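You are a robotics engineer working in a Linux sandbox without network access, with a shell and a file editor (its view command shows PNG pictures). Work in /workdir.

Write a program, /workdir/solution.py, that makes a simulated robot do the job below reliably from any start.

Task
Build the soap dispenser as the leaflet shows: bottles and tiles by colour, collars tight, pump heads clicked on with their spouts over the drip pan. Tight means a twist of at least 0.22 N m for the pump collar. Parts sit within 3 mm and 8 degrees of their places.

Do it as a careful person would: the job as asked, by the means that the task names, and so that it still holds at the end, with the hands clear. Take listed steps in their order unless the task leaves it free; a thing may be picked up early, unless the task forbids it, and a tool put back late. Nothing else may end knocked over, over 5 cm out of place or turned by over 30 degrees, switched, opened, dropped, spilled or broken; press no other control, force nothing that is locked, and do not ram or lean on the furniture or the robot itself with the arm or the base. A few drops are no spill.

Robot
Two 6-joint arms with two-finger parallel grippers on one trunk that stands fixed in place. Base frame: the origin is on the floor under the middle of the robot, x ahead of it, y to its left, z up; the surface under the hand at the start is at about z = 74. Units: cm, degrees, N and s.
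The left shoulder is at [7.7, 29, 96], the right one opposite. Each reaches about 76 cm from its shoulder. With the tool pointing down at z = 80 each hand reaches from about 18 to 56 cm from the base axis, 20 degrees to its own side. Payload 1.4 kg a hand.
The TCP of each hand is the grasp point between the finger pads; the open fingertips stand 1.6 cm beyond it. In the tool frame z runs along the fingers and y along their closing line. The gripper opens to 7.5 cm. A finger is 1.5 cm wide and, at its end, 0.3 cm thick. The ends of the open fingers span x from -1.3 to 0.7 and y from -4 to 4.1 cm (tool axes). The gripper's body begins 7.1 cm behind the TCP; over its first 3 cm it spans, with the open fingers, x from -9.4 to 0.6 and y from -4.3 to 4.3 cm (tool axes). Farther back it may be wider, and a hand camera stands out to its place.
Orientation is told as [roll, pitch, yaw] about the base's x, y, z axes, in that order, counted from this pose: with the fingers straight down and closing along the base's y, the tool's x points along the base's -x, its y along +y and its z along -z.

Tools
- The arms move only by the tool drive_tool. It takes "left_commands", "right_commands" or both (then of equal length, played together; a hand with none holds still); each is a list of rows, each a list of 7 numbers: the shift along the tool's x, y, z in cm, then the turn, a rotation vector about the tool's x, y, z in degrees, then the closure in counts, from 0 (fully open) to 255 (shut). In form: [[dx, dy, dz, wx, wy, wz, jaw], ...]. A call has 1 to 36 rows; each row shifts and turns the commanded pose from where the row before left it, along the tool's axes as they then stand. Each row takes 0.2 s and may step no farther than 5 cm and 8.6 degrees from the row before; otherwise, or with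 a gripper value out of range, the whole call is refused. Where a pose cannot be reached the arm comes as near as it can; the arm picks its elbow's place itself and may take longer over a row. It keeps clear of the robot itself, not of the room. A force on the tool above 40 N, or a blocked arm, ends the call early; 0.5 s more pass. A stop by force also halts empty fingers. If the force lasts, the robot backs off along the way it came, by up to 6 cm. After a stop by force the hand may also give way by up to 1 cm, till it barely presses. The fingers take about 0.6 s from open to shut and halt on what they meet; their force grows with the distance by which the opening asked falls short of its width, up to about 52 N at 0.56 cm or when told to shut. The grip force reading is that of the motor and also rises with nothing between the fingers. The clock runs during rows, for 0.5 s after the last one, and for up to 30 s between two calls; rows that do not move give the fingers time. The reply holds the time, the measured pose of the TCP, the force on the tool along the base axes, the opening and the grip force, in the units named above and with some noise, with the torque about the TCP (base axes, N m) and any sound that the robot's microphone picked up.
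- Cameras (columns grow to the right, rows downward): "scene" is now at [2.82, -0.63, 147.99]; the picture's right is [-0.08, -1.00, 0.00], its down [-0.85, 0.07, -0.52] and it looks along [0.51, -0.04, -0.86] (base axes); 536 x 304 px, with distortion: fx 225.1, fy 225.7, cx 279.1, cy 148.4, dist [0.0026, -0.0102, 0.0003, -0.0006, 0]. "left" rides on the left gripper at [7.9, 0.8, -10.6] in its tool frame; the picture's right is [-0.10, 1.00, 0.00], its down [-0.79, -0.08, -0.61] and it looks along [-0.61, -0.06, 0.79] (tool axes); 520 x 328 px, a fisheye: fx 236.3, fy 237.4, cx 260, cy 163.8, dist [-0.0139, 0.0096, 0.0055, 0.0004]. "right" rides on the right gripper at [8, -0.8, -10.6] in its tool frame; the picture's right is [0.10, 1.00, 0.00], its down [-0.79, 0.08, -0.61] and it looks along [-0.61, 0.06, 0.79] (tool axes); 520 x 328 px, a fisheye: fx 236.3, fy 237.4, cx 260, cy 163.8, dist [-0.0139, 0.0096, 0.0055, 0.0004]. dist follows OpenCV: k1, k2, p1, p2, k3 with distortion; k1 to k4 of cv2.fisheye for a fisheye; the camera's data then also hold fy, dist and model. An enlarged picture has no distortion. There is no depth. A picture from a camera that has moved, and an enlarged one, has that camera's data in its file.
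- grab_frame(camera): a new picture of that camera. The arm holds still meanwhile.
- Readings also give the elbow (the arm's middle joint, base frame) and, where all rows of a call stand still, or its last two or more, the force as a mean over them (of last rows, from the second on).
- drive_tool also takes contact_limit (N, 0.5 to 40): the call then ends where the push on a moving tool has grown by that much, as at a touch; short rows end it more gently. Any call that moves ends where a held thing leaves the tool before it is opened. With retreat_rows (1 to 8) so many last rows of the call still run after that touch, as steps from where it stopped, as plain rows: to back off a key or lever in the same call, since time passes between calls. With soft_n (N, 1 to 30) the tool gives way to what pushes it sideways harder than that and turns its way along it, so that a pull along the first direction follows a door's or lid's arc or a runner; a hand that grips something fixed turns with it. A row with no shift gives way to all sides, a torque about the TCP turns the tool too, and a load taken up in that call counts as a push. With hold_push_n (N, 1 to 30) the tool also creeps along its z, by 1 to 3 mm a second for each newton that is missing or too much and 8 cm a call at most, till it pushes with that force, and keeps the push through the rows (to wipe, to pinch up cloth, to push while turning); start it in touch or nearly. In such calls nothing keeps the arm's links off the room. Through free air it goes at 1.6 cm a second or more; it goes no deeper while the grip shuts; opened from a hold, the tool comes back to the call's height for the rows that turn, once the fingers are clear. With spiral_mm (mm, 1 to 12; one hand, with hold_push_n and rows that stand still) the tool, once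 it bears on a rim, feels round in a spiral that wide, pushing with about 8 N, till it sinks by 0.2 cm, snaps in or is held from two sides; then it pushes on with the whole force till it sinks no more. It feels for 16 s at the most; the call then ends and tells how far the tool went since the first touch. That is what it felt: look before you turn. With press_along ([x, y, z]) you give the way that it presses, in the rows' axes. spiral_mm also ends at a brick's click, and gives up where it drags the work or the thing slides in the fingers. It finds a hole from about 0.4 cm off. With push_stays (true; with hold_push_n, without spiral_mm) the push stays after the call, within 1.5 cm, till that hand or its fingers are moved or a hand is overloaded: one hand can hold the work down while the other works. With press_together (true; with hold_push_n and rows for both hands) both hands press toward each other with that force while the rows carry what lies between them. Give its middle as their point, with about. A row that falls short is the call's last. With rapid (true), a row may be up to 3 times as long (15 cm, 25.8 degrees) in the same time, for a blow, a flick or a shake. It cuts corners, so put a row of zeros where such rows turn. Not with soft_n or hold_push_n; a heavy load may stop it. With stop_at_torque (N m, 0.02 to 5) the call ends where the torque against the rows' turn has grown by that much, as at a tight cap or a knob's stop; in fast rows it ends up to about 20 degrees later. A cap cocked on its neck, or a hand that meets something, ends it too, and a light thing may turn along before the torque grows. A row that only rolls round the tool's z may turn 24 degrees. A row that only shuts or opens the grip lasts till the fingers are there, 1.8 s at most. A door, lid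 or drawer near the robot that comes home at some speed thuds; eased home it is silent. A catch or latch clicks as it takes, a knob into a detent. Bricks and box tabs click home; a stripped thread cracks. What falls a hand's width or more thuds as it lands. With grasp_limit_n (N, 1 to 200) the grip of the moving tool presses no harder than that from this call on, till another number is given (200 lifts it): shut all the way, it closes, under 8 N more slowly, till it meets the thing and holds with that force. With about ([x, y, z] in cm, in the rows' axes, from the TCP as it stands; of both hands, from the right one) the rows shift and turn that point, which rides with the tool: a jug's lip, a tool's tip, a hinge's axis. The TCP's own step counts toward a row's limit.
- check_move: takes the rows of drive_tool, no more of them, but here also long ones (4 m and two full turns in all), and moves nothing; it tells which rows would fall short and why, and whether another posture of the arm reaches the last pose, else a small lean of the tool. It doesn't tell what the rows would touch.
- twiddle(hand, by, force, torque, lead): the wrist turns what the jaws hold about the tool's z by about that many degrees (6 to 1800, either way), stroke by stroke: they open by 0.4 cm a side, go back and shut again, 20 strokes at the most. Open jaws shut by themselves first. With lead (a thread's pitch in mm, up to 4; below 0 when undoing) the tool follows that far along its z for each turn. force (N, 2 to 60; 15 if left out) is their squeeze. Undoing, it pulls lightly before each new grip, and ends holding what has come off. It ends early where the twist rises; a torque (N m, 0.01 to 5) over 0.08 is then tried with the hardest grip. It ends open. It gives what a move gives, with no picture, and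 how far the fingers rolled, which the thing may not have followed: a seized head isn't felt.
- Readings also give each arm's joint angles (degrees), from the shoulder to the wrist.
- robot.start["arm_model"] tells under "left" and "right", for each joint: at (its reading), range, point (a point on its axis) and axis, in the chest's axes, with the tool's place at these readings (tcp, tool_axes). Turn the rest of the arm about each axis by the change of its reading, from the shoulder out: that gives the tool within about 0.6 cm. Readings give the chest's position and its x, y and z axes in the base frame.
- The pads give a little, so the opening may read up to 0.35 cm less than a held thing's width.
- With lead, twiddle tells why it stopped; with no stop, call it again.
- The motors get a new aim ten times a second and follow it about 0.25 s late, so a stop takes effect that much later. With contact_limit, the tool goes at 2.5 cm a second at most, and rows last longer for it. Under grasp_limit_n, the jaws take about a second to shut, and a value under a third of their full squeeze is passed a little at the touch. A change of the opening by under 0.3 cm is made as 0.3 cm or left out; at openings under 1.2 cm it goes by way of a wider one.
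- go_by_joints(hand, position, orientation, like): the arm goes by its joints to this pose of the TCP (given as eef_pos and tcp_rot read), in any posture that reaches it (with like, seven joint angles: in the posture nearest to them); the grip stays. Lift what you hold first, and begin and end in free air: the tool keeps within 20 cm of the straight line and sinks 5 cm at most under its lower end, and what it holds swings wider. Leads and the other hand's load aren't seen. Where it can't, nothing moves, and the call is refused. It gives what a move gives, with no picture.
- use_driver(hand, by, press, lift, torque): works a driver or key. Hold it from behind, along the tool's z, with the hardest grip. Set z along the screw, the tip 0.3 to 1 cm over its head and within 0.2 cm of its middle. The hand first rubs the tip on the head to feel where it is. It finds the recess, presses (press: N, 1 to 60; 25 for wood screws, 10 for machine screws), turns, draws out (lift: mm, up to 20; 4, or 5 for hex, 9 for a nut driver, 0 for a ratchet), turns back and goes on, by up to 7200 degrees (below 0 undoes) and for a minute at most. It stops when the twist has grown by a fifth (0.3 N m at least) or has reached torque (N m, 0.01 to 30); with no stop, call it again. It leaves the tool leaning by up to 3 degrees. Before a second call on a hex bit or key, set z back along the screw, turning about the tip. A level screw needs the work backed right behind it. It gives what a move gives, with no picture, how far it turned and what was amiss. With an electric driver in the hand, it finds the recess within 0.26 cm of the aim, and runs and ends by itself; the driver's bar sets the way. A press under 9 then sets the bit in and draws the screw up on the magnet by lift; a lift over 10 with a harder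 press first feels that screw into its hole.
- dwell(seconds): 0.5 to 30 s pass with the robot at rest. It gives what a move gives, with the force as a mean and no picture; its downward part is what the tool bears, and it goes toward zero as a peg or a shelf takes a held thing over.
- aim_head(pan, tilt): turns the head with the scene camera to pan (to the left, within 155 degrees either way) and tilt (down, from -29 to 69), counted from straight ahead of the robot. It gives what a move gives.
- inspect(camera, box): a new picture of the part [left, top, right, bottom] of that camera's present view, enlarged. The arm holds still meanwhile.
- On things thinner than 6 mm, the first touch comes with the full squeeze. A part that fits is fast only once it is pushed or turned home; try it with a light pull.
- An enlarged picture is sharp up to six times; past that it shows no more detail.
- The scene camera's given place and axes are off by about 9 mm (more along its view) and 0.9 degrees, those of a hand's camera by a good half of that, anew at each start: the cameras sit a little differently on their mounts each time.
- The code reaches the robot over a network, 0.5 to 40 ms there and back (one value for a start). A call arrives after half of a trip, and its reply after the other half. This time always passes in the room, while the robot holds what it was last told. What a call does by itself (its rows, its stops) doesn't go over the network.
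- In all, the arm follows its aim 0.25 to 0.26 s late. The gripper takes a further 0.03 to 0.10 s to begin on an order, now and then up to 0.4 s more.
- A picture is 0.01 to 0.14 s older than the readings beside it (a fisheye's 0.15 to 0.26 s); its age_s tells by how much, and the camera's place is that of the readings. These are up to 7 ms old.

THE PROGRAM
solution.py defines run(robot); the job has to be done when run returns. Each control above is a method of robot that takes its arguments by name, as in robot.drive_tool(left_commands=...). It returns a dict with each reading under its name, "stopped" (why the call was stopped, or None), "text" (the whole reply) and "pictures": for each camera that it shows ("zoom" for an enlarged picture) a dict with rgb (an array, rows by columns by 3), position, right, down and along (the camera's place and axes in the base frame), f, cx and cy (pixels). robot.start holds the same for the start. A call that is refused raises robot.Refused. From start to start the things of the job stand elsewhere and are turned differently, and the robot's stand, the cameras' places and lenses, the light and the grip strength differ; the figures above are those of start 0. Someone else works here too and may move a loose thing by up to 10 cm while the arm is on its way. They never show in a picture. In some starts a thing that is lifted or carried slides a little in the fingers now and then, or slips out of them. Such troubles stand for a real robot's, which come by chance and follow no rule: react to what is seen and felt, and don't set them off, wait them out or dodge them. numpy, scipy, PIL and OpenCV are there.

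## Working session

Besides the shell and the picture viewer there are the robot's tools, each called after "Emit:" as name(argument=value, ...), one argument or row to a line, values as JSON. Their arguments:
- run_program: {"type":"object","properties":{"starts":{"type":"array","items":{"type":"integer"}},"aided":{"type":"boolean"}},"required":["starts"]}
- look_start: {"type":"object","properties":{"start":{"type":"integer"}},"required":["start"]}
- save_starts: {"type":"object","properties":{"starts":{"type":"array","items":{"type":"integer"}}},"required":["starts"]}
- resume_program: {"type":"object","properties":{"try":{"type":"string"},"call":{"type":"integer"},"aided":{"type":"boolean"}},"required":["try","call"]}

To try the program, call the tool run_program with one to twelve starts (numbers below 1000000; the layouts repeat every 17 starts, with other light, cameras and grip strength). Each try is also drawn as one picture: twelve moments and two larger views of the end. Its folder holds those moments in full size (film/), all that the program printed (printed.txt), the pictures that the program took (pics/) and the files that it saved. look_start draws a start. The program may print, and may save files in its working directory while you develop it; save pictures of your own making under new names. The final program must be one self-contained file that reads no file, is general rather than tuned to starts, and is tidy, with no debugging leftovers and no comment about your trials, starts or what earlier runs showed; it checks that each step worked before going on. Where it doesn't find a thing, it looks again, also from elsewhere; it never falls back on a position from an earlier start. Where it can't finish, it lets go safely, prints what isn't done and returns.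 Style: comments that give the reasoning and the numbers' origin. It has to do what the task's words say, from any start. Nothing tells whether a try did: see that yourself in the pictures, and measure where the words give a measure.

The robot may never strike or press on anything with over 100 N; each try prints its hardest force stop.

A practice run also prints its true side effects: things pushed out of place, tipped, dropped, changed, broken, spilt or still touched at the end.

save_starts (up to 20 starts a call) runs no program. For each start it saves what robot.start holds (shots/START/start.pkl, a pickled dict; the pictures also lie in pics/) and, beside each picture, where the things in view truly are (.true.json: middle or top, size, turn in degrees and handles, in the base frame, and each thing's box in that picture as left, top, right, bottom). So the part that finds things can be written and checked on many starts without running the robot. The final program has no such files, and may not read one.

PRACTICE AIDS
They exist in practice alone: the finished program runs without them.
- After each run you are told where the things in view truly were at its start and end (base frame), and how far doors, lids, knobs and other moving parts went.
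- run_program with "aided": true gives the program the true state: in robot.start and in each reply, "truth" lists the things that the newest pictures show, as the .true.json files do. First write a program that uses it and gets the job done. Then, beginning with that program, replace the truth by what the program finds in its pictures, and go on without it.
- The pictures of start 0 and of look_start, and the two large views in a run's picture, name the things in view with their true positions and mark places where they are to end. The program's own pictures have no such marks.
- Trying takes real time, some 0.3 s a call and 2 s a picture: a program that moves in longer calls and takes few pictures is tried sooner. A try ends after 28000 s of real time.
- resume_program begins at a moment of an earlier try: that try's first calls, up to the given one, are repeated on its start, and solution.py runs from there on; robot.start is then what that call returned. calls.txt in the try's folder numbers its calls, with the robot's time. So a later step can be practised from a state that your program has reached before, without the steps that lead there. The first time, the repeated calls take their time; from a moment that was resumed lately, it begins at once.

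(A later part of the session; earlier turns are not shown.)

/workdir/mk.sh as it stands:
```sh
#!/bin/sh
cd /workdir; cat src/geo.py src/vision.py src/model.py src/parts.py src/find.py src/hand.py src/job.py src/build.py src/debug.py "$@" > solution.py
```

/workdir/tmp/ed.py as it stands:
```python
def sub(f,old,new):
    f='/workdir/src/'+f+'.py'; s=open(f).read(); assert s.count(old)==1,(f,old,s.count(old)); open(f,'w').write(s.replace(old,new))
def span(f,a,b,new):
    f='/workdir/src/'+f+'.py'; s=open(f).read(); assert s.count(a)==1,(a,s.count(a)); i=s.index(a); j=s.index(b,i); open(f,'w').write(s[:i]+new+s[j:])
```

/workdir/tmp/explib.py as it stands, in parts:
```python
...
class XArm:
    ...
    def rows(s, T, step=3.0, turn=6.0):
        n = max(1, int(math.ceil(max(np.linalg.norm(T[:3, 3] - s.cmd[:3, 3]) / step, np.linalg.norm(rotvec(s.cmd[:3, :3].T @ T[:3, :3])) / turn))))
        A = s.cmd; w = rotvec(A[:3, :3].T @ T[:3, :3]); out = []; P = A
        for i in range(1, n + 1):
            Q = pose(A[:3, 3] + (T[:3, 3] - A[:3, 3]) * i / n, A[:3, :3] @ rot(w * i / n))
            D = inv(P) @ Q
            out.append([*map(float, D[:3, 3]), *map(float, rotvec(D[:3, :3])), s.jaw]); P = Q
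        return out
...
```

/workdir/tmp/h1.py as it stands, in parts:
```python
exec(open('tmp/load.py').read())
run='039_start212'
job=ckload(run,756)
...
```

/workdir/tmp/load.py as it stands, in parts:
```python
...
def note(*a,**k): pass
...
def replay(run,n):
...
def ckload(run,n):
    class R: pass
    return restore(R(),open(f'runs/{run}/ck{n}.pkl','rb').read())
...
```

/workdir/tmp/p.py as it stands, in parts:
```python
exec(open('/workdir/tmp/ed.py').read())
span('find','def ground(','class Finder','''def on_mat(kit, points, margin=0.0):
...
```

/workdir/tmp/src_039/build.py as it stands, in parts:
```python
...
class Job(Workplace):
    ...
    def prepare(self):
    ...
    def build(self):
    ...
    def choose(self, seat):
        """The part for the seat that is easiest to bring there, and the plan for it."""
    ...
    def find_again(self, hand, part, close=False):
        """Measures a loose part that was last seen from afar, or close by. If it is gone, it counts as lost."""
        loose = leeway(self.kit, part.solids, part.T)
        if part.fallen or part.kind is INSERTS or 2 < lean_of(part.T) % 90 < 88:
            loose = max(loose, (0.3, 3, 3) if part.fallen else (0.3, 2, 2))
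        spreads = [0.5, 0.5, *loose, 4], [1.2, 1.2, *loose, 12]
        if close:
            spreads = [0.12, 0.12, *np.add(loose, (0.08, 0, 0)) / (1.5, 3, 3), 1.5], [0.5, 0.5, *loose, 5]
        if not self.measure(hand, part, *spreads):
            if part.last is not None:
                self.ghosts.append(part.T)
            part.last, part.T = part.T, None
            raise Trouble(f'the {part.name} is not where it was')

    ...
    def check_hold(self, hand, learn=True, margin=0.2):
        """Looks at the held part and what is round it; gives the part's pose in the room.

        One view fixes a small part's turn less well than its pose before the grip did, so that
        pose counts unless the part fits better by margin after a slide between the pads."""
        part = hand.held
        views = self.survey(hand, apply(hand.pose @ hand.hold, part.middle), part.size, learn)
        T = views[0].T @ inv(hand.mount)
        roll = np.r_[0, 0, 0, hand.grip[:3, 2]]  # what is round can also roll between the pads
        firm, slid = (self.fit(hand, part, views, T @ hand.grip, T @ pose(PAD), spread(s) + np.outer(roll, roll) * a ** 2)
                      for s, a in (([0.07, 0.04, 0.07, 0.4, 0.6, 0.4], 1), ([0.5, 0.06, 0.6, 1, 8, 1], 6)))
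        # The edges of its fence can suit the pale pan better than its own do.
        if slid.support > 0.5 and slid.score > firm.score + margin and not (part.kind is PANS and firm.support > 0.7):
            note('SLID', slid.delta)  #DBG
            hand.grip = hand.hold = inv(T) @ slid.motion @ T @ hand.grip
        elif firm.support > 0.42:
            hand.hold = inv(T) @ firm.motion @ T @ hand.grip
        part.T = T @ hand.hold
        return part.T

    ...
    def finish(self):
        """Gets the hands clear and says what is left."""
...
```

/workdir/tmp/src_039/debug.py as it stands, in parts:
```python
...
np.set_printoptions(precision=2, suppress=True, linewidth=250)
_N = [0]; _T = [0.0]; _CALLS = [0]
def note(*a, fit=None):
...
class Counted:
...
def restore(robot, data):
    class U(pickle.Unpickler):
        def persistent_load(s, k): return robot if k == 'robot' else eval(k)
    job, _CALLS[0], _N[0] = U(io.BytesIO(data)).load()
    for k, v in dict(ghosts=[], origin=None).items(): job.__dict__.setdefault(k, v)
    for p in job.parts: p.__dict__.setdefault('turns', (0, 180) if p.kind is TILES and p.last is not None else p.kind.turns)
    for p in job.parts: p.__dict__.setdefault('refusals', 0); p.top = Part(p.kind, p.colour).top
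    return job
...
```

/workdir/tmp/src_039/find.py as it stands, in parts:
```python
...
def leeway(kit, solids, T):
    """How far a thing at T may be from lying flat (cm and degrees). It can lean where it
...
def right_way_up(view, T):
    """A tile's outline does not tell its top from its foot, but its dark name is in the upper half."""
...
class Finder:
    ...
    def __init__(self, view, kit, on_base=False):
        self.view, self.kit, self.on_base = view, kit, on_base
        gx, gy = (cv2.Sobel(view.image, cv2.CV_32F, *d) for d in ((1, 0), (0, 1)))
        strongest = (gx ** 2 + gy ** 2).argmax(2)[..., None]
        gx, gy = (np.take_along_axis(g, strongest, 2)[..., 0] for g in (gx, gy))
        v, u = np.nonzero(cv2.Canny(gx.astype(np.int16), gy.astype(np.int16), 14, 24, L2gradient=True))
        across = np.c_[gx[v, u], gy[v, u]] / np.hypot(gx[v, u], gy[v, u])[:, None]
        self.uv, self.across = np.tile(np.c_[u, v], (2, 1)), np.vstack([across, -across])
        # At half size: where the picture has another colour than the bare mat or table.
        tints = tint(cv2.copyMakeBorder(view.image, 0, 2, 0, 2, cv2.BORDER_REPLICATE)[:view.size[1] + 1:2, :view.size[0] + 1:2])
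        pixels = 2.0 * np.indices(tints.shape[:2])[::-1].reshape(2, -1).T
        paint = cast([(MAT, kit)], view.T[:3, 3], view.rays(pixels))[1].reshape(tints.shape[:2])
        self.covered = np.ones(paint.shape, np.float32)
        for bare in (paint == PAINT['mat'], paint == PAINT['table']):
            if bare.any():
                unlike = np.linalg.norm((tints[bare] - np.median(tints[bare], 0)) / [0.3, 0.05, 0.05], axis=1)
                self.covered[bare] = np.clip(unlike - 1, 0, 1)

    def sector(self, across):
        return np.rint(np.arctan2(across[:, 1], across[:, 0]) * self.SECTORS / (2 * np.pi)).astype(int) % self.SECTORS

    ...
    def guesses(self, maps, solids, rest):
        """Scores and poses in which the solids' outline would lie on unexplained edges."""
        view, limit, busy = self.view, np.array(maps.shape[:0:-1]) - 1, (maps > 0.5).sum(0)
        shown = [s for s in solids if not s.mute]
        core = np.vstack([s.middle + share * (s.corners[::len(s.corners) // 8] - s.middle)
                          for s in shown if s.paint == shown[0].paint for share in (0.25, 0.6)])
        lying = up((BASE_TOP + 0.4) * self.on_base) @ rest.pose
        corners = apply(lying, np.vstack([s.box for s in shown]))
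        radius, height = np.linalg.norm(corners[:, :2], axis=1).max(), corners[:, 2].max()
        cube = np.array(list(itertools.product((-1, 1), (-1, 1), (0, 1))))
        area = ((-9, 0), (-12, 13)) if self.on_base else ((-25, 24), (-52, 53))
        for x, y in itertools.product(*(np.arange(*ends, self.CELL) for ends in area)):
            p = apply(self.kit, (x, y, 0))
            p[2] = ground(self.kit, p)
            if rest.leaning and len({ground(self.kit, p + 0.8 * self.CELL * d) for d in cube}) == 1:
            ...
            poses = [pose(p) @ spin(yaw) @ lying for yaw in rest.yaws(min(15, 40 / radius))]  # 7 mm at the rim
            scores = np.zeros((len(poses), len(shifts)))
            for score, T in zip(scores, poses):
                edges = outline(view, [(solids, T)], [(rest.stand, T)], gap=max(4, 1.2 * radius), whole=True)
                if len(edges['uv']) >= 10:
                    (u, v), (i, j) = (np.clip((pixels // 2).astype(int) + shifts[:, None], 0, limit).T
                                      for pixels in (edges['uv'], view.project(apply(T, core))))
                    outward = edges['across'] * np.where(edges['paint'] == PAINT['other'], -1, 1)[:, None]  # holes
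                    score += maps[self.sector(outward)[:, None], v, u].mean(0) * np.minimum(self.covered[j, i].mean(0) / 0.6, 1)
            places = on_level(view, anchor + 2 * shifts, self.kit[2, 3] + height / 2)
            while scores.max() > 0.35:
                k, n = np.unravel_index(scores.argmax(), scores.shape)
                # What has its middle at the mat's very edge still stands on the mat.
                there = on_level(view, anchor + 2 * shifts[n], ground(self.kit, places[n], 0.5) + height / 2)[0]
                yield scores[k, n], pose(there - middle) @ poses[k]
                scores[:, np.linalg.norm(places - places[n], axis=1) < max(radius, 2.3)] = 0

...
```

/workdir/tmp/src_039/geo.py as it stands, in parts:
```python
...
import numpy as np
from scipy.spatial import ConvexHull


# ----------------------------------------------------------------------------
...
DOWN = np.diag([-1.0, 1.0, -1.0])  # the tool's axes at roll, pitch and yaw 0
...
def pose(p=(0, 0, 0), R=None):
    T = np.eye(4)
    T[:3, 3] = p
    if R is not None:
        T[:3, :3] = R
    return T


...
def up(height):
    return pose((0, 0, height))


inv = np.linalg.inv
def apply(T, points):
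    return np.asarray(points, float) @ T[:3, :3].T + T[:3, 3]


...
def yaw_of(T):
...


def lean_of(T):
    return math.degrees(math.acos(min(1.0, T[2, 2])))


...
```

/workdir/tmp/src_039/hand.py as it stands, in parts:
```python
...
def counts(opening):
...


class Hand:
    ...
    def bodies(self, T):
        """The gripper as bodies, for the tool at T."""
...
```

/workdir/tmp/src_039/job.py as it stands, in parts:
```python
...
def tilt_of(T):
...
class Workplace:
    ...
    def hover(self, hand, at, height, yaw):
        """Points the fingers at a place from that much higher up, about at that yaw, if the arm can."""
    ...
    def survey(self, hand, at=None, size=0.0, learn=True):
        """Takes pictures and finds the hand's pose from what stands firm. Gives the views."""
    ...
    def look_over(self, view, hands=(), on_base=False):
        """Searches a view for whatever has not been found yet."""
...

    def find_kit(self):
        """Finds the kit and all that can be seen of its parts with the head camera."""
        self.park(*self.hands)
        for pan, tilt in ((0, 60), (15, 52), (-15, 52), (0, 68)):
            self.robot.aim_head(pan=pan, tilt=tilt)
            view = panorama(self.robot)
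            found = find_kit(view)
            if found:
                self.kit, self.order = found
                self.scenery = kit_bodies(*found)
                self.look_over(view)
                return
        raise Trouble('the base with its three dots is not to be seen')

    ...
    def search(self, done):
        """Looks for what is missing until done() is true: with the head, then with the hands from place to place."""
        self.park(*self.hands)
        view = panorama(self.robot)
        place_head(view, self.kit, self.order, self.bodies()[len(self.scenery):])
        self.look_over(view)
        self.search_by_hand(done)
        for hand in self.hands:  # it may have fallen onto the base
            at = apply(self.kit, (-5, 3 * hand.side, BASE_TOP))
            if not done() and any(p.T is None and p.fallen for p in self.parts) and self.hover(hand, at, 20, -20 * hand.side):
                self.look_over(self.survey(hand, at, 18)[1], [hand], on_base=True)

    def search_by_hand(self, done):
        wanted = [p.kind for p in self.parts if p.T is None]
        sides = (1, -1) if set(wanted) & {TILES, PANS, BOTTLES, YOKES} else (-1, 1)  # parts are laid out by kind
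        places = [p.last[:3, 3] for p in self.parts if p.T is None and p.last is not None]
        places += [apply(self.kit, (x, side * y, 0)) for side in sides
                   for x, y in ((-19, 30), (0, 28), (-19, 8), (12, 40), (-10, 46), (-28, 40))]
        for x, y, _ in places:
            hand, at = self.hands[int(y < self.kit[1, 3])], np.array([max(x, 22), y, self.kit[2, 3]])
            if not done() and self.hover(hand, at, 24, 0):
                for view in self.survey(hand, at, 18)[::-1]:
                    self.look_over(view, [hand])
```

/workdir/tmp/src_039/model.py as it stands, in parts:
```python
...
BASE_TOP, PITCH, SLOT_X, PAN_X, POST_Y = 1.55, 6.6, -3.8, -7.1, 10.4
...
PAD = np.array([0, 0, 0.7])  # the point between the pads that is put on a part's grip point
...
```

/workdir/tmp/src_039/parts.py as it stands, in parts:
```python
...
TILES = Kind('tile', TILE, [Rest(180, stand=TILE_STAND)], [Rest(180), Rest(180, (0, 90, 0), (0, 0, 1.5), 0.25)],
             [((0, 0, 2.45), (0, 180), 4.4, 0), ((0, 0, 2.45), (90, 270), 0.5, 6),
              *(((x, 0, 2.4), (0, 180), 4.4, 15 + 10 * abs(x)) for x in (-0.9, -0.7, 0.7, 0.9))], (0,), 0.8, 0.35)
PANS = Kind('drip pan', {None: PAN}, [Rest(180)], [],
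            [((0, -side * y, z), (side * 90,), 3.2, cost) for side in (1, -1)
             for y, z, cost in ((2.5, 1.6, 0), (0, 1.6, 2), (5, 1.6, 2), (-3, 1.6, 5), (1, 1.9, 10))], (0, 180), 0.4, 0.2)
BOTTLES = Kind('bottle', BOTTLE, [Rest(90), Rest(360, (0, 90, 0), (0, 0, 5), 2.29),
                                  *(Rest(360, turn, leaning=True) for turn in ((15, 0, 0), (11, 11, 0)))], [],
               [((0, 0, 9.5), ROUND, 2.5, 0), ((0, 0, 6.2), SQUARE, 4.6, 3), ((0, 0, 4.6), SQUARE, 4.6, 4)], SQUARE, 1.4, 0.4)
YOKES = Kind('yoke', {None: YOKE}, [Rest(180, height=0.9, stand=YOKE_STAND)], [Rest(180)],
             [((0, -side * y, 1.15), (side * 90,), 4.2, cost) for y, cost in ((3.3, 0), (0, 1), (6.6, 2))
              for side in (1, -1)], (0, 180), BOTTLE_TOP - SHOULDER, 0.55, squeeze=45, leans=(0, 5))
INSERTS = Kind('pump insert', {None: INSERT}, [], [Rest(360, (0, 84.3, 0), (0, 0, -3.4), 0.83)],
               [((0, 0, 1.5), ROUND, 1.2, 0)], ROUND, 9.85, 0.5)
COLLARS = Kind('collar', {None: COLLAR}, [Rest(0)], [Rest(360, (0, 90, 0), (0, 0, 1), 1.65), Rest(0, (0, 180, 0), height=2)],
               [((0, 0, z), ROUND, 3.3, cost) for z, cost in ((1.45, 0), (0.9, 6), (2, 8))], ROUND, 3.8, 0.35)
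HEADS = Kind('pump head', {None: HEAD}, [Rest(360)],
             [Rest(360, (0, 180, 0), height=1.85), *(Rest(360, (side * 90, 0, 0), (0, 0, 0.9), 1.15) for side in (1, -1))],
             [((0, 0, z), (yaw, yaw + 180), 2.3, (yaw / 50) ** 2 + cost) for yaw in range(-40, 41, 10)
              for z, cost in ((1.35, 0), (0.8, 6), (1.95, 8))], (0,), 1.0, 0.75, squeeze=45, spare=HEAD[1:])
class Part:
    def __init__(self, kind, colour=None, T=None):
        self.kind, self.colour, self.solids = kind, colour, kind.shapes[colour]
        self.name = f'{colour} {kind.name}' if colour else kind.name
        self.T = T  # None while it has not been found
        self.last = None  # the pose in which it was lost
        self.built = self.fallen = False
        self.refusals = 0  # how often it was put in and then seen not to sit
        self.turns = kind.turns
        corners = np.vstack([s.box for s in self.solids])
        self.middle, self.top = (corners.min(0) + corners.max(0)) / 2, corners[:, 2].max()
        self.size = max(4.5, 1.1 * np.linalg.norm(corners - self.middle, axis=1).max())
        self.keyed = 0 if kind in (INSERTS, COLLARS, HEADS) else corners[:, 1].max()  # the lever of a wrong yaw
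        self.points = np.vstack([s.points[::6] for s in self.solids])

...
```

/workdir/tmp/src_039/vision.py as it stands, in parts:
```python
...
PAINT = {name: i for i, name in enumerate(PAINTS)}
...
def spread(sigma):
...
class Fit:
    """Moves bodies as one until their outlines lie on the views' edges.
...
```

```bash
cd /workdir && cat tmp/ed.py && cat > tmp/e.py <<'EOF'
exec(open('/workdir/tmp/ed.py').read())
sub('geo','from scipy.spatial import ConvexHull\n','from scipy.spatial import ConvexHull\nfrom scipy.spatial.transform import Rotation\n')
span('find','        self.covered = np.ones(paint.shape, np.float32)','    def sector(self',
'''        self.covered, self.lighter = np.ones(paint.shape, np.float32), np.zeros(paint.shape, bool)
        for bare in (paint == PAINT['mat'], paint == PAINT['table']):
            if bare.any():
                unlike = (tints[bare] - np.median(tints[bare], 0)) / [0.3, 0.05, 0.05]
                self.covered[bare], self.lighter[bare] = np.clip(np.linalg.norm(unlike, axis=1) - 1, 0, 1), unlike[:, 0] > 0.5

''')
sub('find','''        lying = up((BASE_TOP + 0.4)''','''        covered = self.covered * ~(self.lighter & (shown[0].paint == PAINT['dark']))  # the mat's white print is no spout
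        lying = up((BASE_TOP + 0.4)''')
sub('find','np.minimum(self.covered[j, i]','np.minimum(covered[j, i]')
sub('parts','''        self.built = self.fallen = False
''','''        self.built = self.fallen = False
        self.doubtful = False  # whether it takes a close look to tell how it lies
''')
sub('job','''                part.T = T
                note('FOUND\'''','''                part.T = T
                part.doubtful = kind in (COLLARS, HEADS) and (part.last is not None or leeway(self.kit, solids, T)[1] > 1)
                note('FOUND\'''')
sub('job','''    def find_kit(self):
''','''    def study(self, part):
        """Finds out how a part lies that may lean or have tumbled, which one view from afar leaves
        open. It is fitted to two close views, from many first guesses that cover about the same spot."""
        hand, at = self.hands[int(part.T[1, 3] < 0)], apply(part.T, part.middle)
        views = [self.survey(hand, at, 1.3 * part.size)[1] for yaw in (-45, 45) if self.hover(hand, at, 12, yaw)]
        middles, fits = np.array([s.middle for s in part.solids]), []
        guesses = [pose(at, R) @ pose(-at) @ part.T for R in (np.eye(3), *Rotation.random(3000, 0).as_matrix())]
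        for T in [T for T in guesses if np.abs(apply(T, middles) - apply(part.T, middles)).max() < 1.3][:50 * bool(views)]:
            for shift, turn in ((0.6, 12), (0.3, 6)):
                fit = Fit(views, [(part.solids, T)], self.bodies(part), pose(at), spread([shift] * 3 + [turn] * 3), small=True, tries=800)
                T = fit.motion @ T
            fits.append((fit.score + fit.support, fit.support, T))
            _S.append((fit.score + fit.support, fit, T))  #DBG
        part.doubtful = False
        if fits:
            _, support, T = max(fits, key=lambda fit: fit[0])
            note('STUDIED', part.name, support, T[:3, 3], yaw_of(T), lean_of(T), fit=max(_S[-len(fits):], key=lambda s: s[0])[1])  #DBG
            if support > 0.45:
                part.T = T
            else:
                self.miss(part)

    def miss(self, part):
        """Notes that the part is not where it seemed to be."""
        if part.last is not None:
            self.ghosts.append(part.T)
        part.last, part.T = part.T, None

    def settled(self, done):
        """Takes a close look at what is in doubt, and tells whether the search is done."""
        for part in self.parts:
            if part.doubtful:
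                self.study(part)
        return done()

    def find_kit(self):
''')
sub('job','if not done() and any(p.T is None and p.fallen','if not self.settled(done) and any(p.T is None and p.fallen')
sub('job','''                self.look_over(self.survey(hand, at, 18)[1], [hand], on_base=True)
''','''                self.look_over(self.survey(hand, at, 18)[1], [hand], on_base=True)
        self.settled(done)
''')
sub('job','if not done() and self.hover(hand, at, 24, 0)','if not self.settled(done) and self.hover(hand, at, 24, 0)')
sub('build','''            if part.last is not None:
                self.ghosts.append(part.T)
            part.last, part.T = part.T, None
''','''            self.miss(part)
''')
sub('debug','_N = [0];','_S = []; _N = [0];')
EOF
python3 tmp/e.py; cat > tmp/h2.py <<'EOF'
exec(open('tmp/load.py').read())
run='039_start212'
V=[replay(run,n)[0][1] for n in (364,369,374)]
for pair in ((0,2),(1,2)):
    job=ckload(run,787)
    part=[p for p in job.parts if p.kind is HEADS and not p.built][0]
    vs=[V[i] for i in pair]
    job.hover=lambda *a:True
    job.survey=lambda *a:[None,vs.pop()]
    t=time.time(); _S.clear()
    job.study(part)
    K=inv(job.kit)@part.T
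    print(time.time()-t,K[:3,3],K[:3,2],[(round(s,2),round(lean_of(T))) for s,f,T in sorted(_S,key=lambda s:-s[0])][:14])
seat=[s for s in job.seats if not s.done][0]
t=time.time()
for h in job.hands: h.mishaps=[]
p,plan=job.choose(seat); print(time.time()-t,plan.cost,plan.final,plan.grasp@[*PAD,1],tilt_of(p.T@plan.grasp),yaw_of(p.T@plan.grasp@pose(R=DOWN)),tilt_of(plan.goal@plan.grasp))
EOF
python3 tmp/h2.py
```

```text
def sub(f,old,new):
    f='/workdir/src/'+f+'.py'; s=open(f).read(); assert s.count(old)==1,(f,old,s.count(old)); open(f,'w').write(s.replace(old,new))
def span(f,a,b,new):
    f='/workdir/src/'+f+'.py'; s=open(f).read(); assert s.count(a)==1,(a,s.count(a)); i=s.index(a); j=s.index(b,i); open(f,'w').write(s[:i]+new+s[j:])
3.1852242946624756 [-25.75 -27.71  -0.26] [-0.5  -0.18  0.84] [(np.float64(0.95), 32), (np.float64(0.94), 32), (np.float64(0.75), 3), (np.float64(0.75), 46), (np.float64(0.72), 49), (np.float64(0.7), 150), (np.float64(0.7), 49), (np.float64(0.68), 5), (np.float64(0.67), 153), (np.float64(0.64), 18), (np.float64(0.64), 97), (np.float64(0.63), 134), (np.float64(0.62), 75), (np.float64(0.62), 62)]
3.3949761390686035 [-25.74 -27.73  -0.34] [-0.5  -0.14  0.85] [(np.float64(1.26), 31), (np.float64(1.25), 31), (np.float64(1.25), 32), (np.float64(1.24), 31), (np.float64(1.2), 32), (np.float64(0.82), 172), (np.float64(0.79), 167), (np.float64(0.77), 48), (np.float64(0.75), 2), (np.float64(0.75), 4), (np.float64(0.75), 51), (np.float64(0.72), 150), (np.float64(0.7), 149), (np.float64(0.69), 162)]
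7.296326637268066 23.33470535781618 False [0.   0.   1.95 1.  ] 38.983263317880535 -55.568914683916816 29.999999999999993
```

```bash
cd /workdir && cat > tmp/e.py <<'EOF'
exec(open('/workdir/tmp/ed.py').read())
sub('job','[:50 * bool(views)]','[:150 * bool(views)]')
sub('job',"part.doubtful = kind in (COLLARS, HEADS) and (part.last is not None or leeway(self.kit, solids, T)[1] > 1)",
"""part.doubtful = (part.fallen and kind not in (PANS, YOKES) or
                                 kind in (COLLARS, HEADS) and (part.last is not None or leeway(self.kit, solids, T)[1] > 1))""")
sub('job','''            if support > 0.45:
                part.T = T
''','''            if support > 0.45:
                part.T = right_way_up(views[0], T) if part.kind is TILES else T
''')
sub('debug',"p.__dict__.setdefault('refusals', 0);","p.__dict__.setdefault('refusals', 0); p.__dict__.setdefault('doubtful', False);")
EOF
python3 tmp/e.py; cat > tmp/x3.py <<'EOF'
_rng = [None]; _left = {}; _count = [None]
_grip = Job.grip
def _g(self, part, plan):
    if _rng[0] is None:
        _rng[0] = r = np.random.default_rng(int(self.robot.start['pictures']['scene']['rgb'].sum()))
        for k in (TILES, PANS, BOTTLES, YOKES, INSERTS, COLLARS, HEADS):
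            _left[k.name] = 0 if k in (PANS, YOKES) else int(r.integers(3))
            if k in (PANS, YOKES, BOTTLES) and r.random() < 0.4: _left[k.name] = -1
    _count[0] = None
    _grip(self, part, plan)
    _left[part.kind.name] -= 1
    if _left[part.kind.name] == -1:
        _count[0] = [plan.hand, _rng[0].uniform(0.05, 0.9), 1]
Job.grip = _g
_ga = Counted.__getattr__
def _get(s, k):
    f = _ga(s, k)
    if k != 'drive_tool': return f
    def g(**kw):
        c = _count[0]
        if c is None: return f(**kw)
        if c[2]:
            c[2] -= 1
            return f(**kw)
        hand = c[0]; key = hand.name + '_commands'; rows = kw[key]; _count[0] = None
        n = min(int(c[1] * (len(rows) - 2)) + 1, 28)
        r = f(**{key: rows[:n] + [[0] * 6 + [counts(hand.width + 1.2)]] * 3 + [[0] * 6 + [255]] * 3})
        note('===== DROP', hand.held.name, n, len(rows), r[hand.name + '_eef_pos'], r[hand.name + '_width'])
        return dict(r, stopped='dropped')
    return g
Counted.__getattr__ = _get
def _t(self, seat): pass
Job.tighten = _t
def run(robot):
    robot = Counted(robot)
    job = Job(robot)
    job.prepare()
    for _ in range(3):
        job.build()
        left = [s for s in job.seats if not s.done]
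        if not left or left[0].kind in (BOTTLES,): break
        s = _cur[0]; print('GIVEN UP', s.name)
        job.seats = [x for x in job.seats if x is not s and not (s.kind in (INSERTS,) and x.colour == s.colour and x.kind in (COLLARS, HEADS))]
        job.parts = [p for p in job.parts if p.T is not None or p.last is None]
    job.finish()
_cur = [None]; _fill = Job.fill
def _fl(self, seat): _cur[0] = seat; _fill(self, seat)
Job.fill = _fl
EOF
./mk.sh tmp/x3.py
```

```text
(no output)
```

Emit:
run_program(
  starts=[8,2,5,7,10,13],
  aided=true,
)

```text
start 8: the program ran to its end; ended at 2353 s after 985 calls; force stops 0; side effects: none; picture: runs/040_start8/film.png
truly, at the start (base frame, cm): green refill bottle middle [49.4, 20.4, 80.2], turned -103.0 degrees; green name tile middle [42.5, 7.4, 76.4], turned -90.0 degrees; pump insert middle [55.5, -30.5, 82.1], turned -90.0 degrees; pink refill bottle middle [50.5, 8.5, 80.2], turned 116.0 degrees; pink name tile middle [42.5, 23.0, 76.4], turned -90.0 degrees; pump insert middle [55.5, -36.0, 82.1], turned -90.0 degrees; orange refill bottle middle [64.0, 26.3, 79.7], turned 129.0 degrees; orange name tile middle [42.5, 15.2, 76.4], turned -90.0 degrees; pump insert middle [55.5, -41.5, 82.1], turned -90.0 degrees; black yoke middle [38.0, -10.0, 76.2], turned -90.0 degrees; steel drip pan middle [33.3, 19.7, 75.6], turned 66.0 degrees; pump collar middle [46.3, -26.8, 75.9], turned 125.0 degrees; pump head middle [30.3, -26.7, 75.8], turned -9.0 degrees; pump collar middle [44.9, -34.9, 75.9], turned 77.0 degrees; pump head middle [35.9, -36.0, 75.8], turned -90.0 degrees; pump collar middle [39.6, -48.1, 75.9], turned -98.0 degrees
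truly, at the end (base frame, cm): green refill bottle middle [52.5, -3.4, 81.8], turned -91.0 degrees; green name tile middle [48.7, -3.4, 78.0], turned -90.0 degrees; pump insert middle [55.5, -30.5, 82.1], turned -90.0 degrees; pink refill bottle middle [49.4, -8.7, 82.0], turned -163.0 degrees; pink name tile middle [48.5, -10.1, 78.0], turned 90.0 degrees; pump insert middle [55.5, -36.0, 82.1], turned -90.0 degrees; orange refill bottle middle [64.0, 26.2, 79.7], turned 129.0 degrees; orange name tile middle [48.7, -16.6, 78.0], turned -90.0 degrees; pump insert middle [55.5, -41.5, 82.1], turned -90.0 degrees; black yoke middle [38.0, -10.0, 76.2], turned -90.0 degrees; steel drip pan middle [45.4, -10.1, 77.2], turned 90.0 degrees; pump collar middle [46.3, -26.8, 75.9], turned 125.0 degrees; pump head middle [30.3, -26.8, 75.8], turned -9.0 degrees; pump collar middle [44.9, -34.9, 75.9], turned 77.0 degrees; pump head middle [35.9, -36.0, 75.8], turned -90.0 degrees; pump collar middle [39.6, -48.1, 75.9], turned -98.0 degrees
pink tile: the pink tile slipped out of the fingers
pink tile: the fingers shut to 0.0 cm on the pink tile
pink tile: the pink tile is not where it was
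pink tile: it is nowhere to be seen
drip pan: the drip pan slipped out of the fingers
pump head: the pump head slipped out of the fingers
pink bottle: the pink bottle slipped out of the fingers
pink bottle: it is nowhere to be seen
pink bottle: no hand can take it there
pink bottle: the pink bottle is not where it was
pink bottle: the pink bottle is not where it was
pink bottle: it is nowhere to be seen
pink bottle: it is nowhere to be seen
pink bottle: it is nowhere to be seen
pink bottle: it is nowhere to be seen
Not done: pink bottle, orange bottle, yoke, green pump insert, pink pump insert, orange pump insert, green collar, pink collar, orange collar, green pump head, pink pump head, orange pump head

start 2: the program ran to its end; ended at 1402 s after 782 calls; force stops 0; side effects: none; picture: runs/040_start2/film.png
truly, at the start (base frame, cm): green refill bottle middle [52.0, 28.8, 80.2], turned -80.0 degrees; green name tile middle [37.5, 17.4, 76.4], turned -90.0 degrees; pump insert middle [50.5, -20.5, 82.1], turned -90.0 degrees; pink refill bottle middle [50.1, 16.1, 80.2], turned -141.0 degrees; pink name tile middle [37.5, 33.0, 76.4], turned -90.0 degrees; pump insert middle [50.5, -26.0, 82.1], turned -90.0 degrees; orange refill bottle middle [51.5, 36.3, 80.2], turned 43.0 degrees; orange name tile middle [37.5, 25.2, 76.4], turned -90.0 degrees; pump insert middle [50.5, -31.5, 82.1], turned -90.0 degrees; black yoke middle [33.0, 0.0, 76.2], turned -90.0 degrees; steel drip pan middle [26.6, 19.3, 75.6], turned 98.0 degrees; pump collar middle [45.3, -20.3, 75.9], turned -92.0 degrees; pump head middle [25.8, -12.3, 75.8], turned -84.0 degrees; pump collar middle [38.8, -29.0, 75.9], turned -101.0 degrees; pump head middle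 [31.5, -24.2, 75.8], turned -105.0 degrees; pump collar middle [37.4, -36.9, 75.9], turned 75.0 degrees
truly, at the end (base frame, cm): green refill bottle middle [47.6, 6.5, 81.8], turned -180.0 degrees; green name tile middle [43.8, 6.5, 78.0], turned -90.0 degrees; pump insert middle [47.6, 6.6, 83.7], turned -91.0 degrees; pink refill bottle middle [47.6, -0.1, 81.8], turned 180.0 degrees; pink name tile middle [43.7, 0.0, 78.0], turned 90.0 degrees; pump insert middle [50.5, -26.0, 82.1], turned -89.0 degrees; orange refill bottle middle [47.6, -6.6, 81.8], turned 0.0 degrees; orange name tile middle [43.8, -6.6, 78.0], turned -90.0 degrees; pump insert middle [47.7, -0.1, 83.7], turned -137.0 degrees; black yoke middle [47.7, -0.1, 84.9], turned -90.0 degrees; steel drip pan middle [40.5, 0.0, 77.2], turned 90.0 degrees; pump collar middle [45.3, -20.3, 75.9], turned -92.0 degrees; pump head middle [45.6, 0.0, 90.1], turned -92.0 degrees; pump collar middle [47.6, -0.1, 87.3], turned 119.0 degrees; pump head middle [45.5, 6.6, 90.4], turned -91.0 degrees; pump collar middle [47.6, 6.5, 87.3], turned 15.0 degrees
pink tile: the pink tile slipped out of the fingers
pink tile: no hand can take it there
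pink tile: no hand can take it there
pink tile: no hand can take it there
pink bottle: the pink bottle slipped out of the fingers
pink bottle: the pink bottle is not where it was
pink pump insert: the pump insert slipped out of the fingers
orange pump insert: no hand can take it there
orange pump insert: no hand can take it there
orange pump insert: no hand can take it there
orange pump insert: no hand can take it there
orange pump insert: no hand can take it there
GIVEN UP orange pump insert
green pump head: the pump head slipped out of the fingers
pink pump head: the pump head is not where it was
The dispenser is built.

start 5: the program ran to its end; ended at 2481 s after 1297 calls; force stops 3, the hardest at 43 N; side effects: none; picture: runs/040_start5/film.png
truly, at the start (base frame, cm): green refill bottle middle [59.3, 26.0, 80.2], turned -69.0 degrees; green name tile middle [42.5, 17.4, 76.4], turned -90.0 degrees; pump insert middle [55.5, -20.5, 82.1], turned -90.0 degrees; pink refill bottle middle [51.7, 17.5, 80.2], turned -20.0 degrees; pink name tile middle [42.5, 33.0, 76.4], turned -90.0 degrees; pump insert middle [55.5, -26.0, 82.1], turned -90.0 degrees; orange refill bottle middle [53.3, 36.1, 80.2], turned 101.0 degrees; orange name tile middle [42.5, 25.2, 76.4], turned -90.0 degrees; pump insert middle [55.5, -31.5, 82.1], turned -90.0 degrees; black yoke middle [38.0, 0.0, 76.2], turned -90.0 degrees; steel drip pan middle [35.4, 22.6, 75.6], turned -114.0 degrees; pump collar middle [49.5, -15.5, 75.9], turned -81.0 degrees; pump head middle [35.2, -19.9, 75.8], turned 171.0 degrees; pump collar middle [47.1, -25.6, 75.9], turned -135.0 degrees; pump head middle [35.9, -26.0, 75.8], turned -90.0 degrees; pump collar middle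 [46.0, -33.0, 75.9], turned -90.0 degrees
truly, at the end (base frame, cm): green refill bottle middle [52.6, 6.6, 81.8], turned 180.0 degrees; green name tile middle [48.8, 6.6, 78.0], turned -89.0 degrees; pump insert middle [57.5, -22.4, 75.6], turned -85.0 degrees; pink refill bottle middle [52.6, 0.1, 81.8], turned 0.0 degrees; pink name tile middle [48.8, 0.0, 78.0], turned -90.0 degrees; pump insert middle [52.6, 0.1, 83.7], turned -74.0 degrees; orange refill bottle middle [52.6, -6.6, 82.3], turned 0.0 degrees; pump insert middle [52.7, 6.5, 83.7], turned -18.0 degrees; black yoke middle [52.5, 0.0, 85.2], turned -90.0 degrees; steel drip pan middle [45.5, 0.1, 77.2], turned 90.0 degrees; pump collar middle [49.6, -15.5, 75.9], turned -81.0 degrees; pump head middle [35.5, -19.1, 75.8], turned 170.0 degrees; pump collar middle [47.2, -25.6, 75.9], turned -135.0 degrees; pump head middle [36.0, -26.0, 75.8], turned -90.0 degrees; pump collar middle [46.1, -33.0, 75.9], turned -90.0 degrees; pump head middle [32.6, -32.5, 75.8], turned -90.0 degrees
orange tile: the orange tile slipped out of the fingers
orange tile: it is nowhere to be seen
orange tile: it is nowhere to be seen
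orange tile: the orange tile is not where it was
orange tile: no hand can take it there
orange tile: the orange tile is not where it was
orange tile: no hand can take it there
orange tile: the orange tile is not where it was
orange tile: no hand can take it there
orange tile: no hand can take it there
orange tile: no hand can take it there
GIVEN UP orange tile
orange bottle: it does not sit right
yoke: the yoke slipped out of the fingers
pink pump insert: the pump insert slipped out of the fingers
pink pump insert: something holds the arm up
pink pump insert: something holds the arm up
pink pump insert: something holds the arm up
pink pump insert: something holds the arm up
pump insert: it is not to be seen where it was put
pink pump insert: something holds the arm up
GIVEN UP pink pump insert
orange pump insert: the fingers meet something beside the pump insert
orange pump insert: the fingers shut to 1.56 cm on the pump insert
orange pump insert: something holds the arm up
orange pump insert: the pump insert is not where it was
orange pump insert: the pump insert is not where it was
orange pump insert: the pump insert is not where it was
orange pump insert: no hand can take it there
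orange pump insert: no hand can take it there
orange pump insert: the pump insert is not where it was
orange pump insert: no hand can take it there
orange pump insert: no hand can take it there
orange pump insert: the pump insert is not where it was
GIVEN UP orange pump insert
Not done: green collar, green pump head

start 7: the program ran to its end; ended at 1986 s after 996 calls; force stops 0; side effects: none; picture: runs/040_start7/film.png
truly, at the start (base frame, cm): green refill bottle middle [59.0, 20.2, 80.2], turned -90.0 degrees; green name tile middle [47.5, 12.4, 76.4], turned -90.0 degrees; pump insert middle [60.5, -25.5, 82.1], turned -90.0 degrees; pink refill bottle middle [59.0, 12.4, 80.2], turned -90.0 degrees; pink name tile middle [47.5, 28.0, 76.4], turned -90.0 degrees; pump insert middle [60.5, -31.0, 82.1], turned -90.0 degrees; orange refill bottle middle [55.1, 32.5, 80.2], turned 66.0 degrees; orange name tile middle [47.5, 20.2, 76.4], turned -90.0 degrees; pump insert middle [60.5, -36.5, 82.1], turned -90.0 degrees; black yoke middle [43.0, -5.0, 76.2], turned -90.0 degrees; steel drip pan middle [44.1, 19.1, 75.6], turned 90.0 degrees; pump collar middle [51.0, -24.0, 75.9], turned -90.0 degrees; pump head middle [40.9, -24.0, 75.8], turned -90.0 degrees; pump collar middle [51.0, -31.0, 75.9], turned -90.0 degrees; pump head middle [37.6, -30.3, 75.8], turned 157.0 degrees; pump collar middle [54.3, -43.5, 75.9], turned 171.0 degrees
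truly, at the end (base frame, cm): green refill bottle middle [57.5, 1.7, 81.8], turned -90.0 degrees; green name tile middle [54.0, 1.6, 78.0], turned -90.0 degrees; pump insert middle [57.6, -11.6, 83.7], turned -48.0 degrees; pink refill bottle middle [57.5, -4.9, 81.8], turned -90.0 degrees; pink name tile middle [54.0, -5.0, 78.0], turned -90.0 degrees; pump insert middle [57.6, -4.9, 83.7], turned -7.0 degrees; orange refill bottle middle [57.6, -11.6, 81.8], turned 0.0 degrees; orange name tile middle [54.0, -11.6, 78.0], turned -90.0 degrees; pump insert middle [57.6, 1.7, 83.7], turned -1.0 degrees; black yoke middle [51.4, -4.0, 78.4], turned -89.0 degrees; steel drip pan middle [50.5, -4.9, 77.2], turned 90.0 degrees; pump collar middle [51.0, -24.0, 75.9], turned -90.0 degrees; pump head middle [55.4, -4.9, 90.3], turned -90.0 degrees; pump collar middle [57.5, -4.9, 87.3], turned -60.0 degrees; pump head middle [55.5, 1.7, 90.3], turned -90.0 degrees; pump collar middle [57.5, 1.7, 87.3], turned -104.0 degrees
orange tile: the orange tile slipped out of the fingers
drip pan: the drip pan slipped out of the fingers
orange bottle: the orange bottle slipped out of the fingers
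orange bottle: it is nowhere to be seen
yoke: the yoke slipped out of the fingers
yoke: no hand can take it there
yoke: no hand can take it there
yoke: no hand can take it there
yoke: no hand can take it there
yoke: no hand can take it there
GIVEN UP yoke
orange pump insert: the pump insert slipped out of the fingers
orange pump insert: no hand can take it there
orange pump insert: the pump insert is not where it was
orange pump insert: no hand can take it there
orange pump insert: no hand can take it there
orange pump insert: no hand can take it there
orange pump insert: no hand can take it there
GIVEN UP orange pump insert
pink pump head: the pump head slipped out of the fingers
The dispenser is built.

start 10: the program ran to its end; ended at 1903 s after 1003 calls; force stops 0; side effects: none; picture: runs/040_start10/film.png
truly, at the start (base frame, cm): green refill bottle middle [48.9, 16.4, 80.2], turned -94.0 degrees; green name tile middle [32.5, 7.4, 76.4], turned -90.0 degrees; pump insert middle [45.5, -30.5, 82.1], turned -90.0 degrees; pink refill bottle middle [38.3, 8.3, 80.2], turned -66.0 degrees; pink name tile middle [32.5, 23.0, 76.4], turned -90.0 degrees; pump insert middle [45.5, -36.0, 82.1], turned -90.0 degrees; orange refill bottle middle [42.3, 24.5, 80.2], turned 86.0 degrees; orange name tile middle [32.5, 15.2, 76.4], turned -90.0 degrees; pump insert middle [45.5, -41.5, 82.1], turned -90.0 degrees; black yoke middle [28.0, -10.0, 76.2], turned -90.0 degrees; steel drip pan middle [23.1, 20.0, 75.6], turned -85.0 degrees; pump collar middle [36.0, -29.0, 75.9], turned -90.0 degrees; pump head middle [30.7, -27.2, 75.8], turned -171.0 degrees; pump collar middle [36.4, -34.3, 75.9], turned -19.0 degrees; pump head middle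 [21.5, -39.3, 75.8], turned -88.0 degrees; pump collar middle [34.6, -41.7, 75.9], turned -155.0 degrees
truly, at the end (base frame, cm): green refill bottle middle [42.5, -3.4, 81.8], turned -90.0 degrees; green name tile middle [38.7, -3.4, 78.0], turned -90.0 degrees; pump insert middle [42.5, -16.6, 83.7], turned 170.0 degrees; pink refill bottle middle [42.5, -10.0, 81.8], turned -90.0 degrees; pink name tile middle [38.7, -10.0, 78.0], turned -90.0 degrees; pump insert middle [42.6, -3.4, 83.7], turned -9.0 degrees; orange refill bottle middle [42.5, -16.6, 81.8], turned 0.0 degrees; orange name tile middle [38.9, -16.7, 78.0], turned -90.0 degrees; pump insert middle [42.5, -10.0, 83.7], turned -32.0 degrees; black yoke middle [42.5, -10.0, 84.9], turned -90.0 degrees; steel drip pan middle [35.4, -9.9, 77.2], turned -90.0 degrees; pump collar middle [42.5, -16.6, 87.3], turned -89.0 degrees; pump head middle [40.5, -3.4, 90.1], turned -90.0 degrees; pump collar middle [42.5, -10.0, 87.3], turned 11.0 degrees; pump head middle [40.4, -10.0, 90.2], turned -90.0 degrees; pump collar middle [42.5, -3.4, 87.3], turned -175.0 degrees
pink tile: the pink tile slipped out of the fingers
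pink tile: no hand can take it there
orange bottle: the orange bottle slipped out of the fingers
yoke: the yoke slipped out of the fingers
orange pump insert: the pump insert slipped out of the fingers
orange pump insert: no hand can take it there
orange pump insert: no hand can take it there
orange pump insert: the pump insert is not where it was
orange pump insert: the pump insert is not where it was
orange pump insert: no hand can take it there
green collar: the collar slipped out of the fingers
green pump head: the pump head slipped out of the fingers
orange pump head: no hand can take it there
orange pump head: no hand can take it there
orange pump head: no hand can take it there
orange pump head: no hand can take it there
orange pump head: no hand can take it there
GIVEN UP orange pump head
The dispenser is built.

start 13: the program ran to its end; ended at 1060 s after 500 calls; force stops 0; side effects: none; picture: runs/040_start13/film.png
truly, at the start (base frame, cm): green refill bottle middle [68.9, 27.9, 79.7], turned 37.0 degrees; green name tile middle [47.5, 17.4, 76.4], turned -90.0 degrees; pump insert middle [60.5, -20.5, 82.1], turned -90.0 degrees; pink refill bottle middle [59.0, 17.4, 80.2], turned -90.0 degrees; pink name tile middle [47.5, 33.0, 76.4], turned -90.0 degrees; pump insert middle [60.5, -26.0, 82.1], turned -90.0 degrees; orange refill bottle middle [55.1, 32.4, 80.2], turned -18.0 degrees; orange name tile middle [47.5, 25.2, 76.4], turned -90.0 degrees; pump insert middle [60.5, -31.5, 82.1], turned -90.0 degrees; black yoke middle [43.0, 0.0, 76.2], turned -90.0 degrees; steel drip pan middle [39.0, 25.0, 75.6], turned -90.0 degrees; pump collar middle [48.4, -18.6, 75.9], turned 12.0 degrees; pump head middle [35.1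, -13.2, 75.8], turned -77.0 degrees; pump collar middle [53.0, -24.4, 75.9], turned -124.0 degrees; pump head middle [34.2, -25.6, 75.8], turned 127.0 degrees; pump collar middle [54.3, -34.4, 75.9], turned 103.0 degrees
truly, at the end (base frame, cm): green refill bottle middle [57.6, 6.6, 81.8], turned 0.0 degrees; green name tile middle [50.3, 12.6, 76.3], turned -123.0 degrees; pump insert middle [66.8, 9.0, 74.9], turned -22.0 degrees; pink refill bottle middle [57.6, 0.0, 81.8], turned -90.0 degrees; pink name tile middle [53.5, 0.0, 78.0], turned -90.0 degrees; pump insert middle [57.6, 0.0, 83.7], turned -90.0 degrees; orange refill bottle middle [57.5, -6.6, 81.8], turned 0.0 degrees; orange name tile middle [53.9, -6.6, 78.0], turned -90.0 degrees; pump insert middle [57.7, 6.6, 83.7], turned -75.0 degrees; black yoke middle [45.6, -0.2, 76.6], turned -93.0 degrees; steel drip pan middle [50.5, 0.1, 77.2], turned -90.0 degrees; pump collar middle [48.4, -18.6, 75.9], turned 12.0 degrees; pump head middle [35.1, -13.2, 75.8], turned -77.0 degrees; pump collar middle [53.0, -24.4, 75.9], turned -124.0 degrees; pump head middle [34.2, -25.6, 75.8], turned 127.0 degrees; pump collar middle [54.3, -34.4, 75.9], turned 103.0 degrees
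green tile: the green tile slipped out of the fingers
green tile: no hand can take it there
green tile: no hand can take it there
green tile: no hand can take it there
green tile: no hand can take it there
green tile: no hand can take it there
GIVEN UP green tile
drip pan: the drip pan slipped out of the fingers
yoke: the yoke slipped out of the fingers
yoke: no hand can take it there
yoke: no hand can take it there
yoke: no hand can take it there
yoke: no hand can take it there
yoke: no hand can take it there
GIVEN UP yoke
green pump insert: the pump insert slipped out of the fingers
orange pump insert: no hand can take it there
orange pump insert: no hand can take it there
orange pump insert: no hand can take it there
orange pump insert: no hand can take it there
orange pump insert: no hand can take it there
GIVEN UP orange pump insert
Not done: green collar, pink collar, green pump head, pink pump head
```

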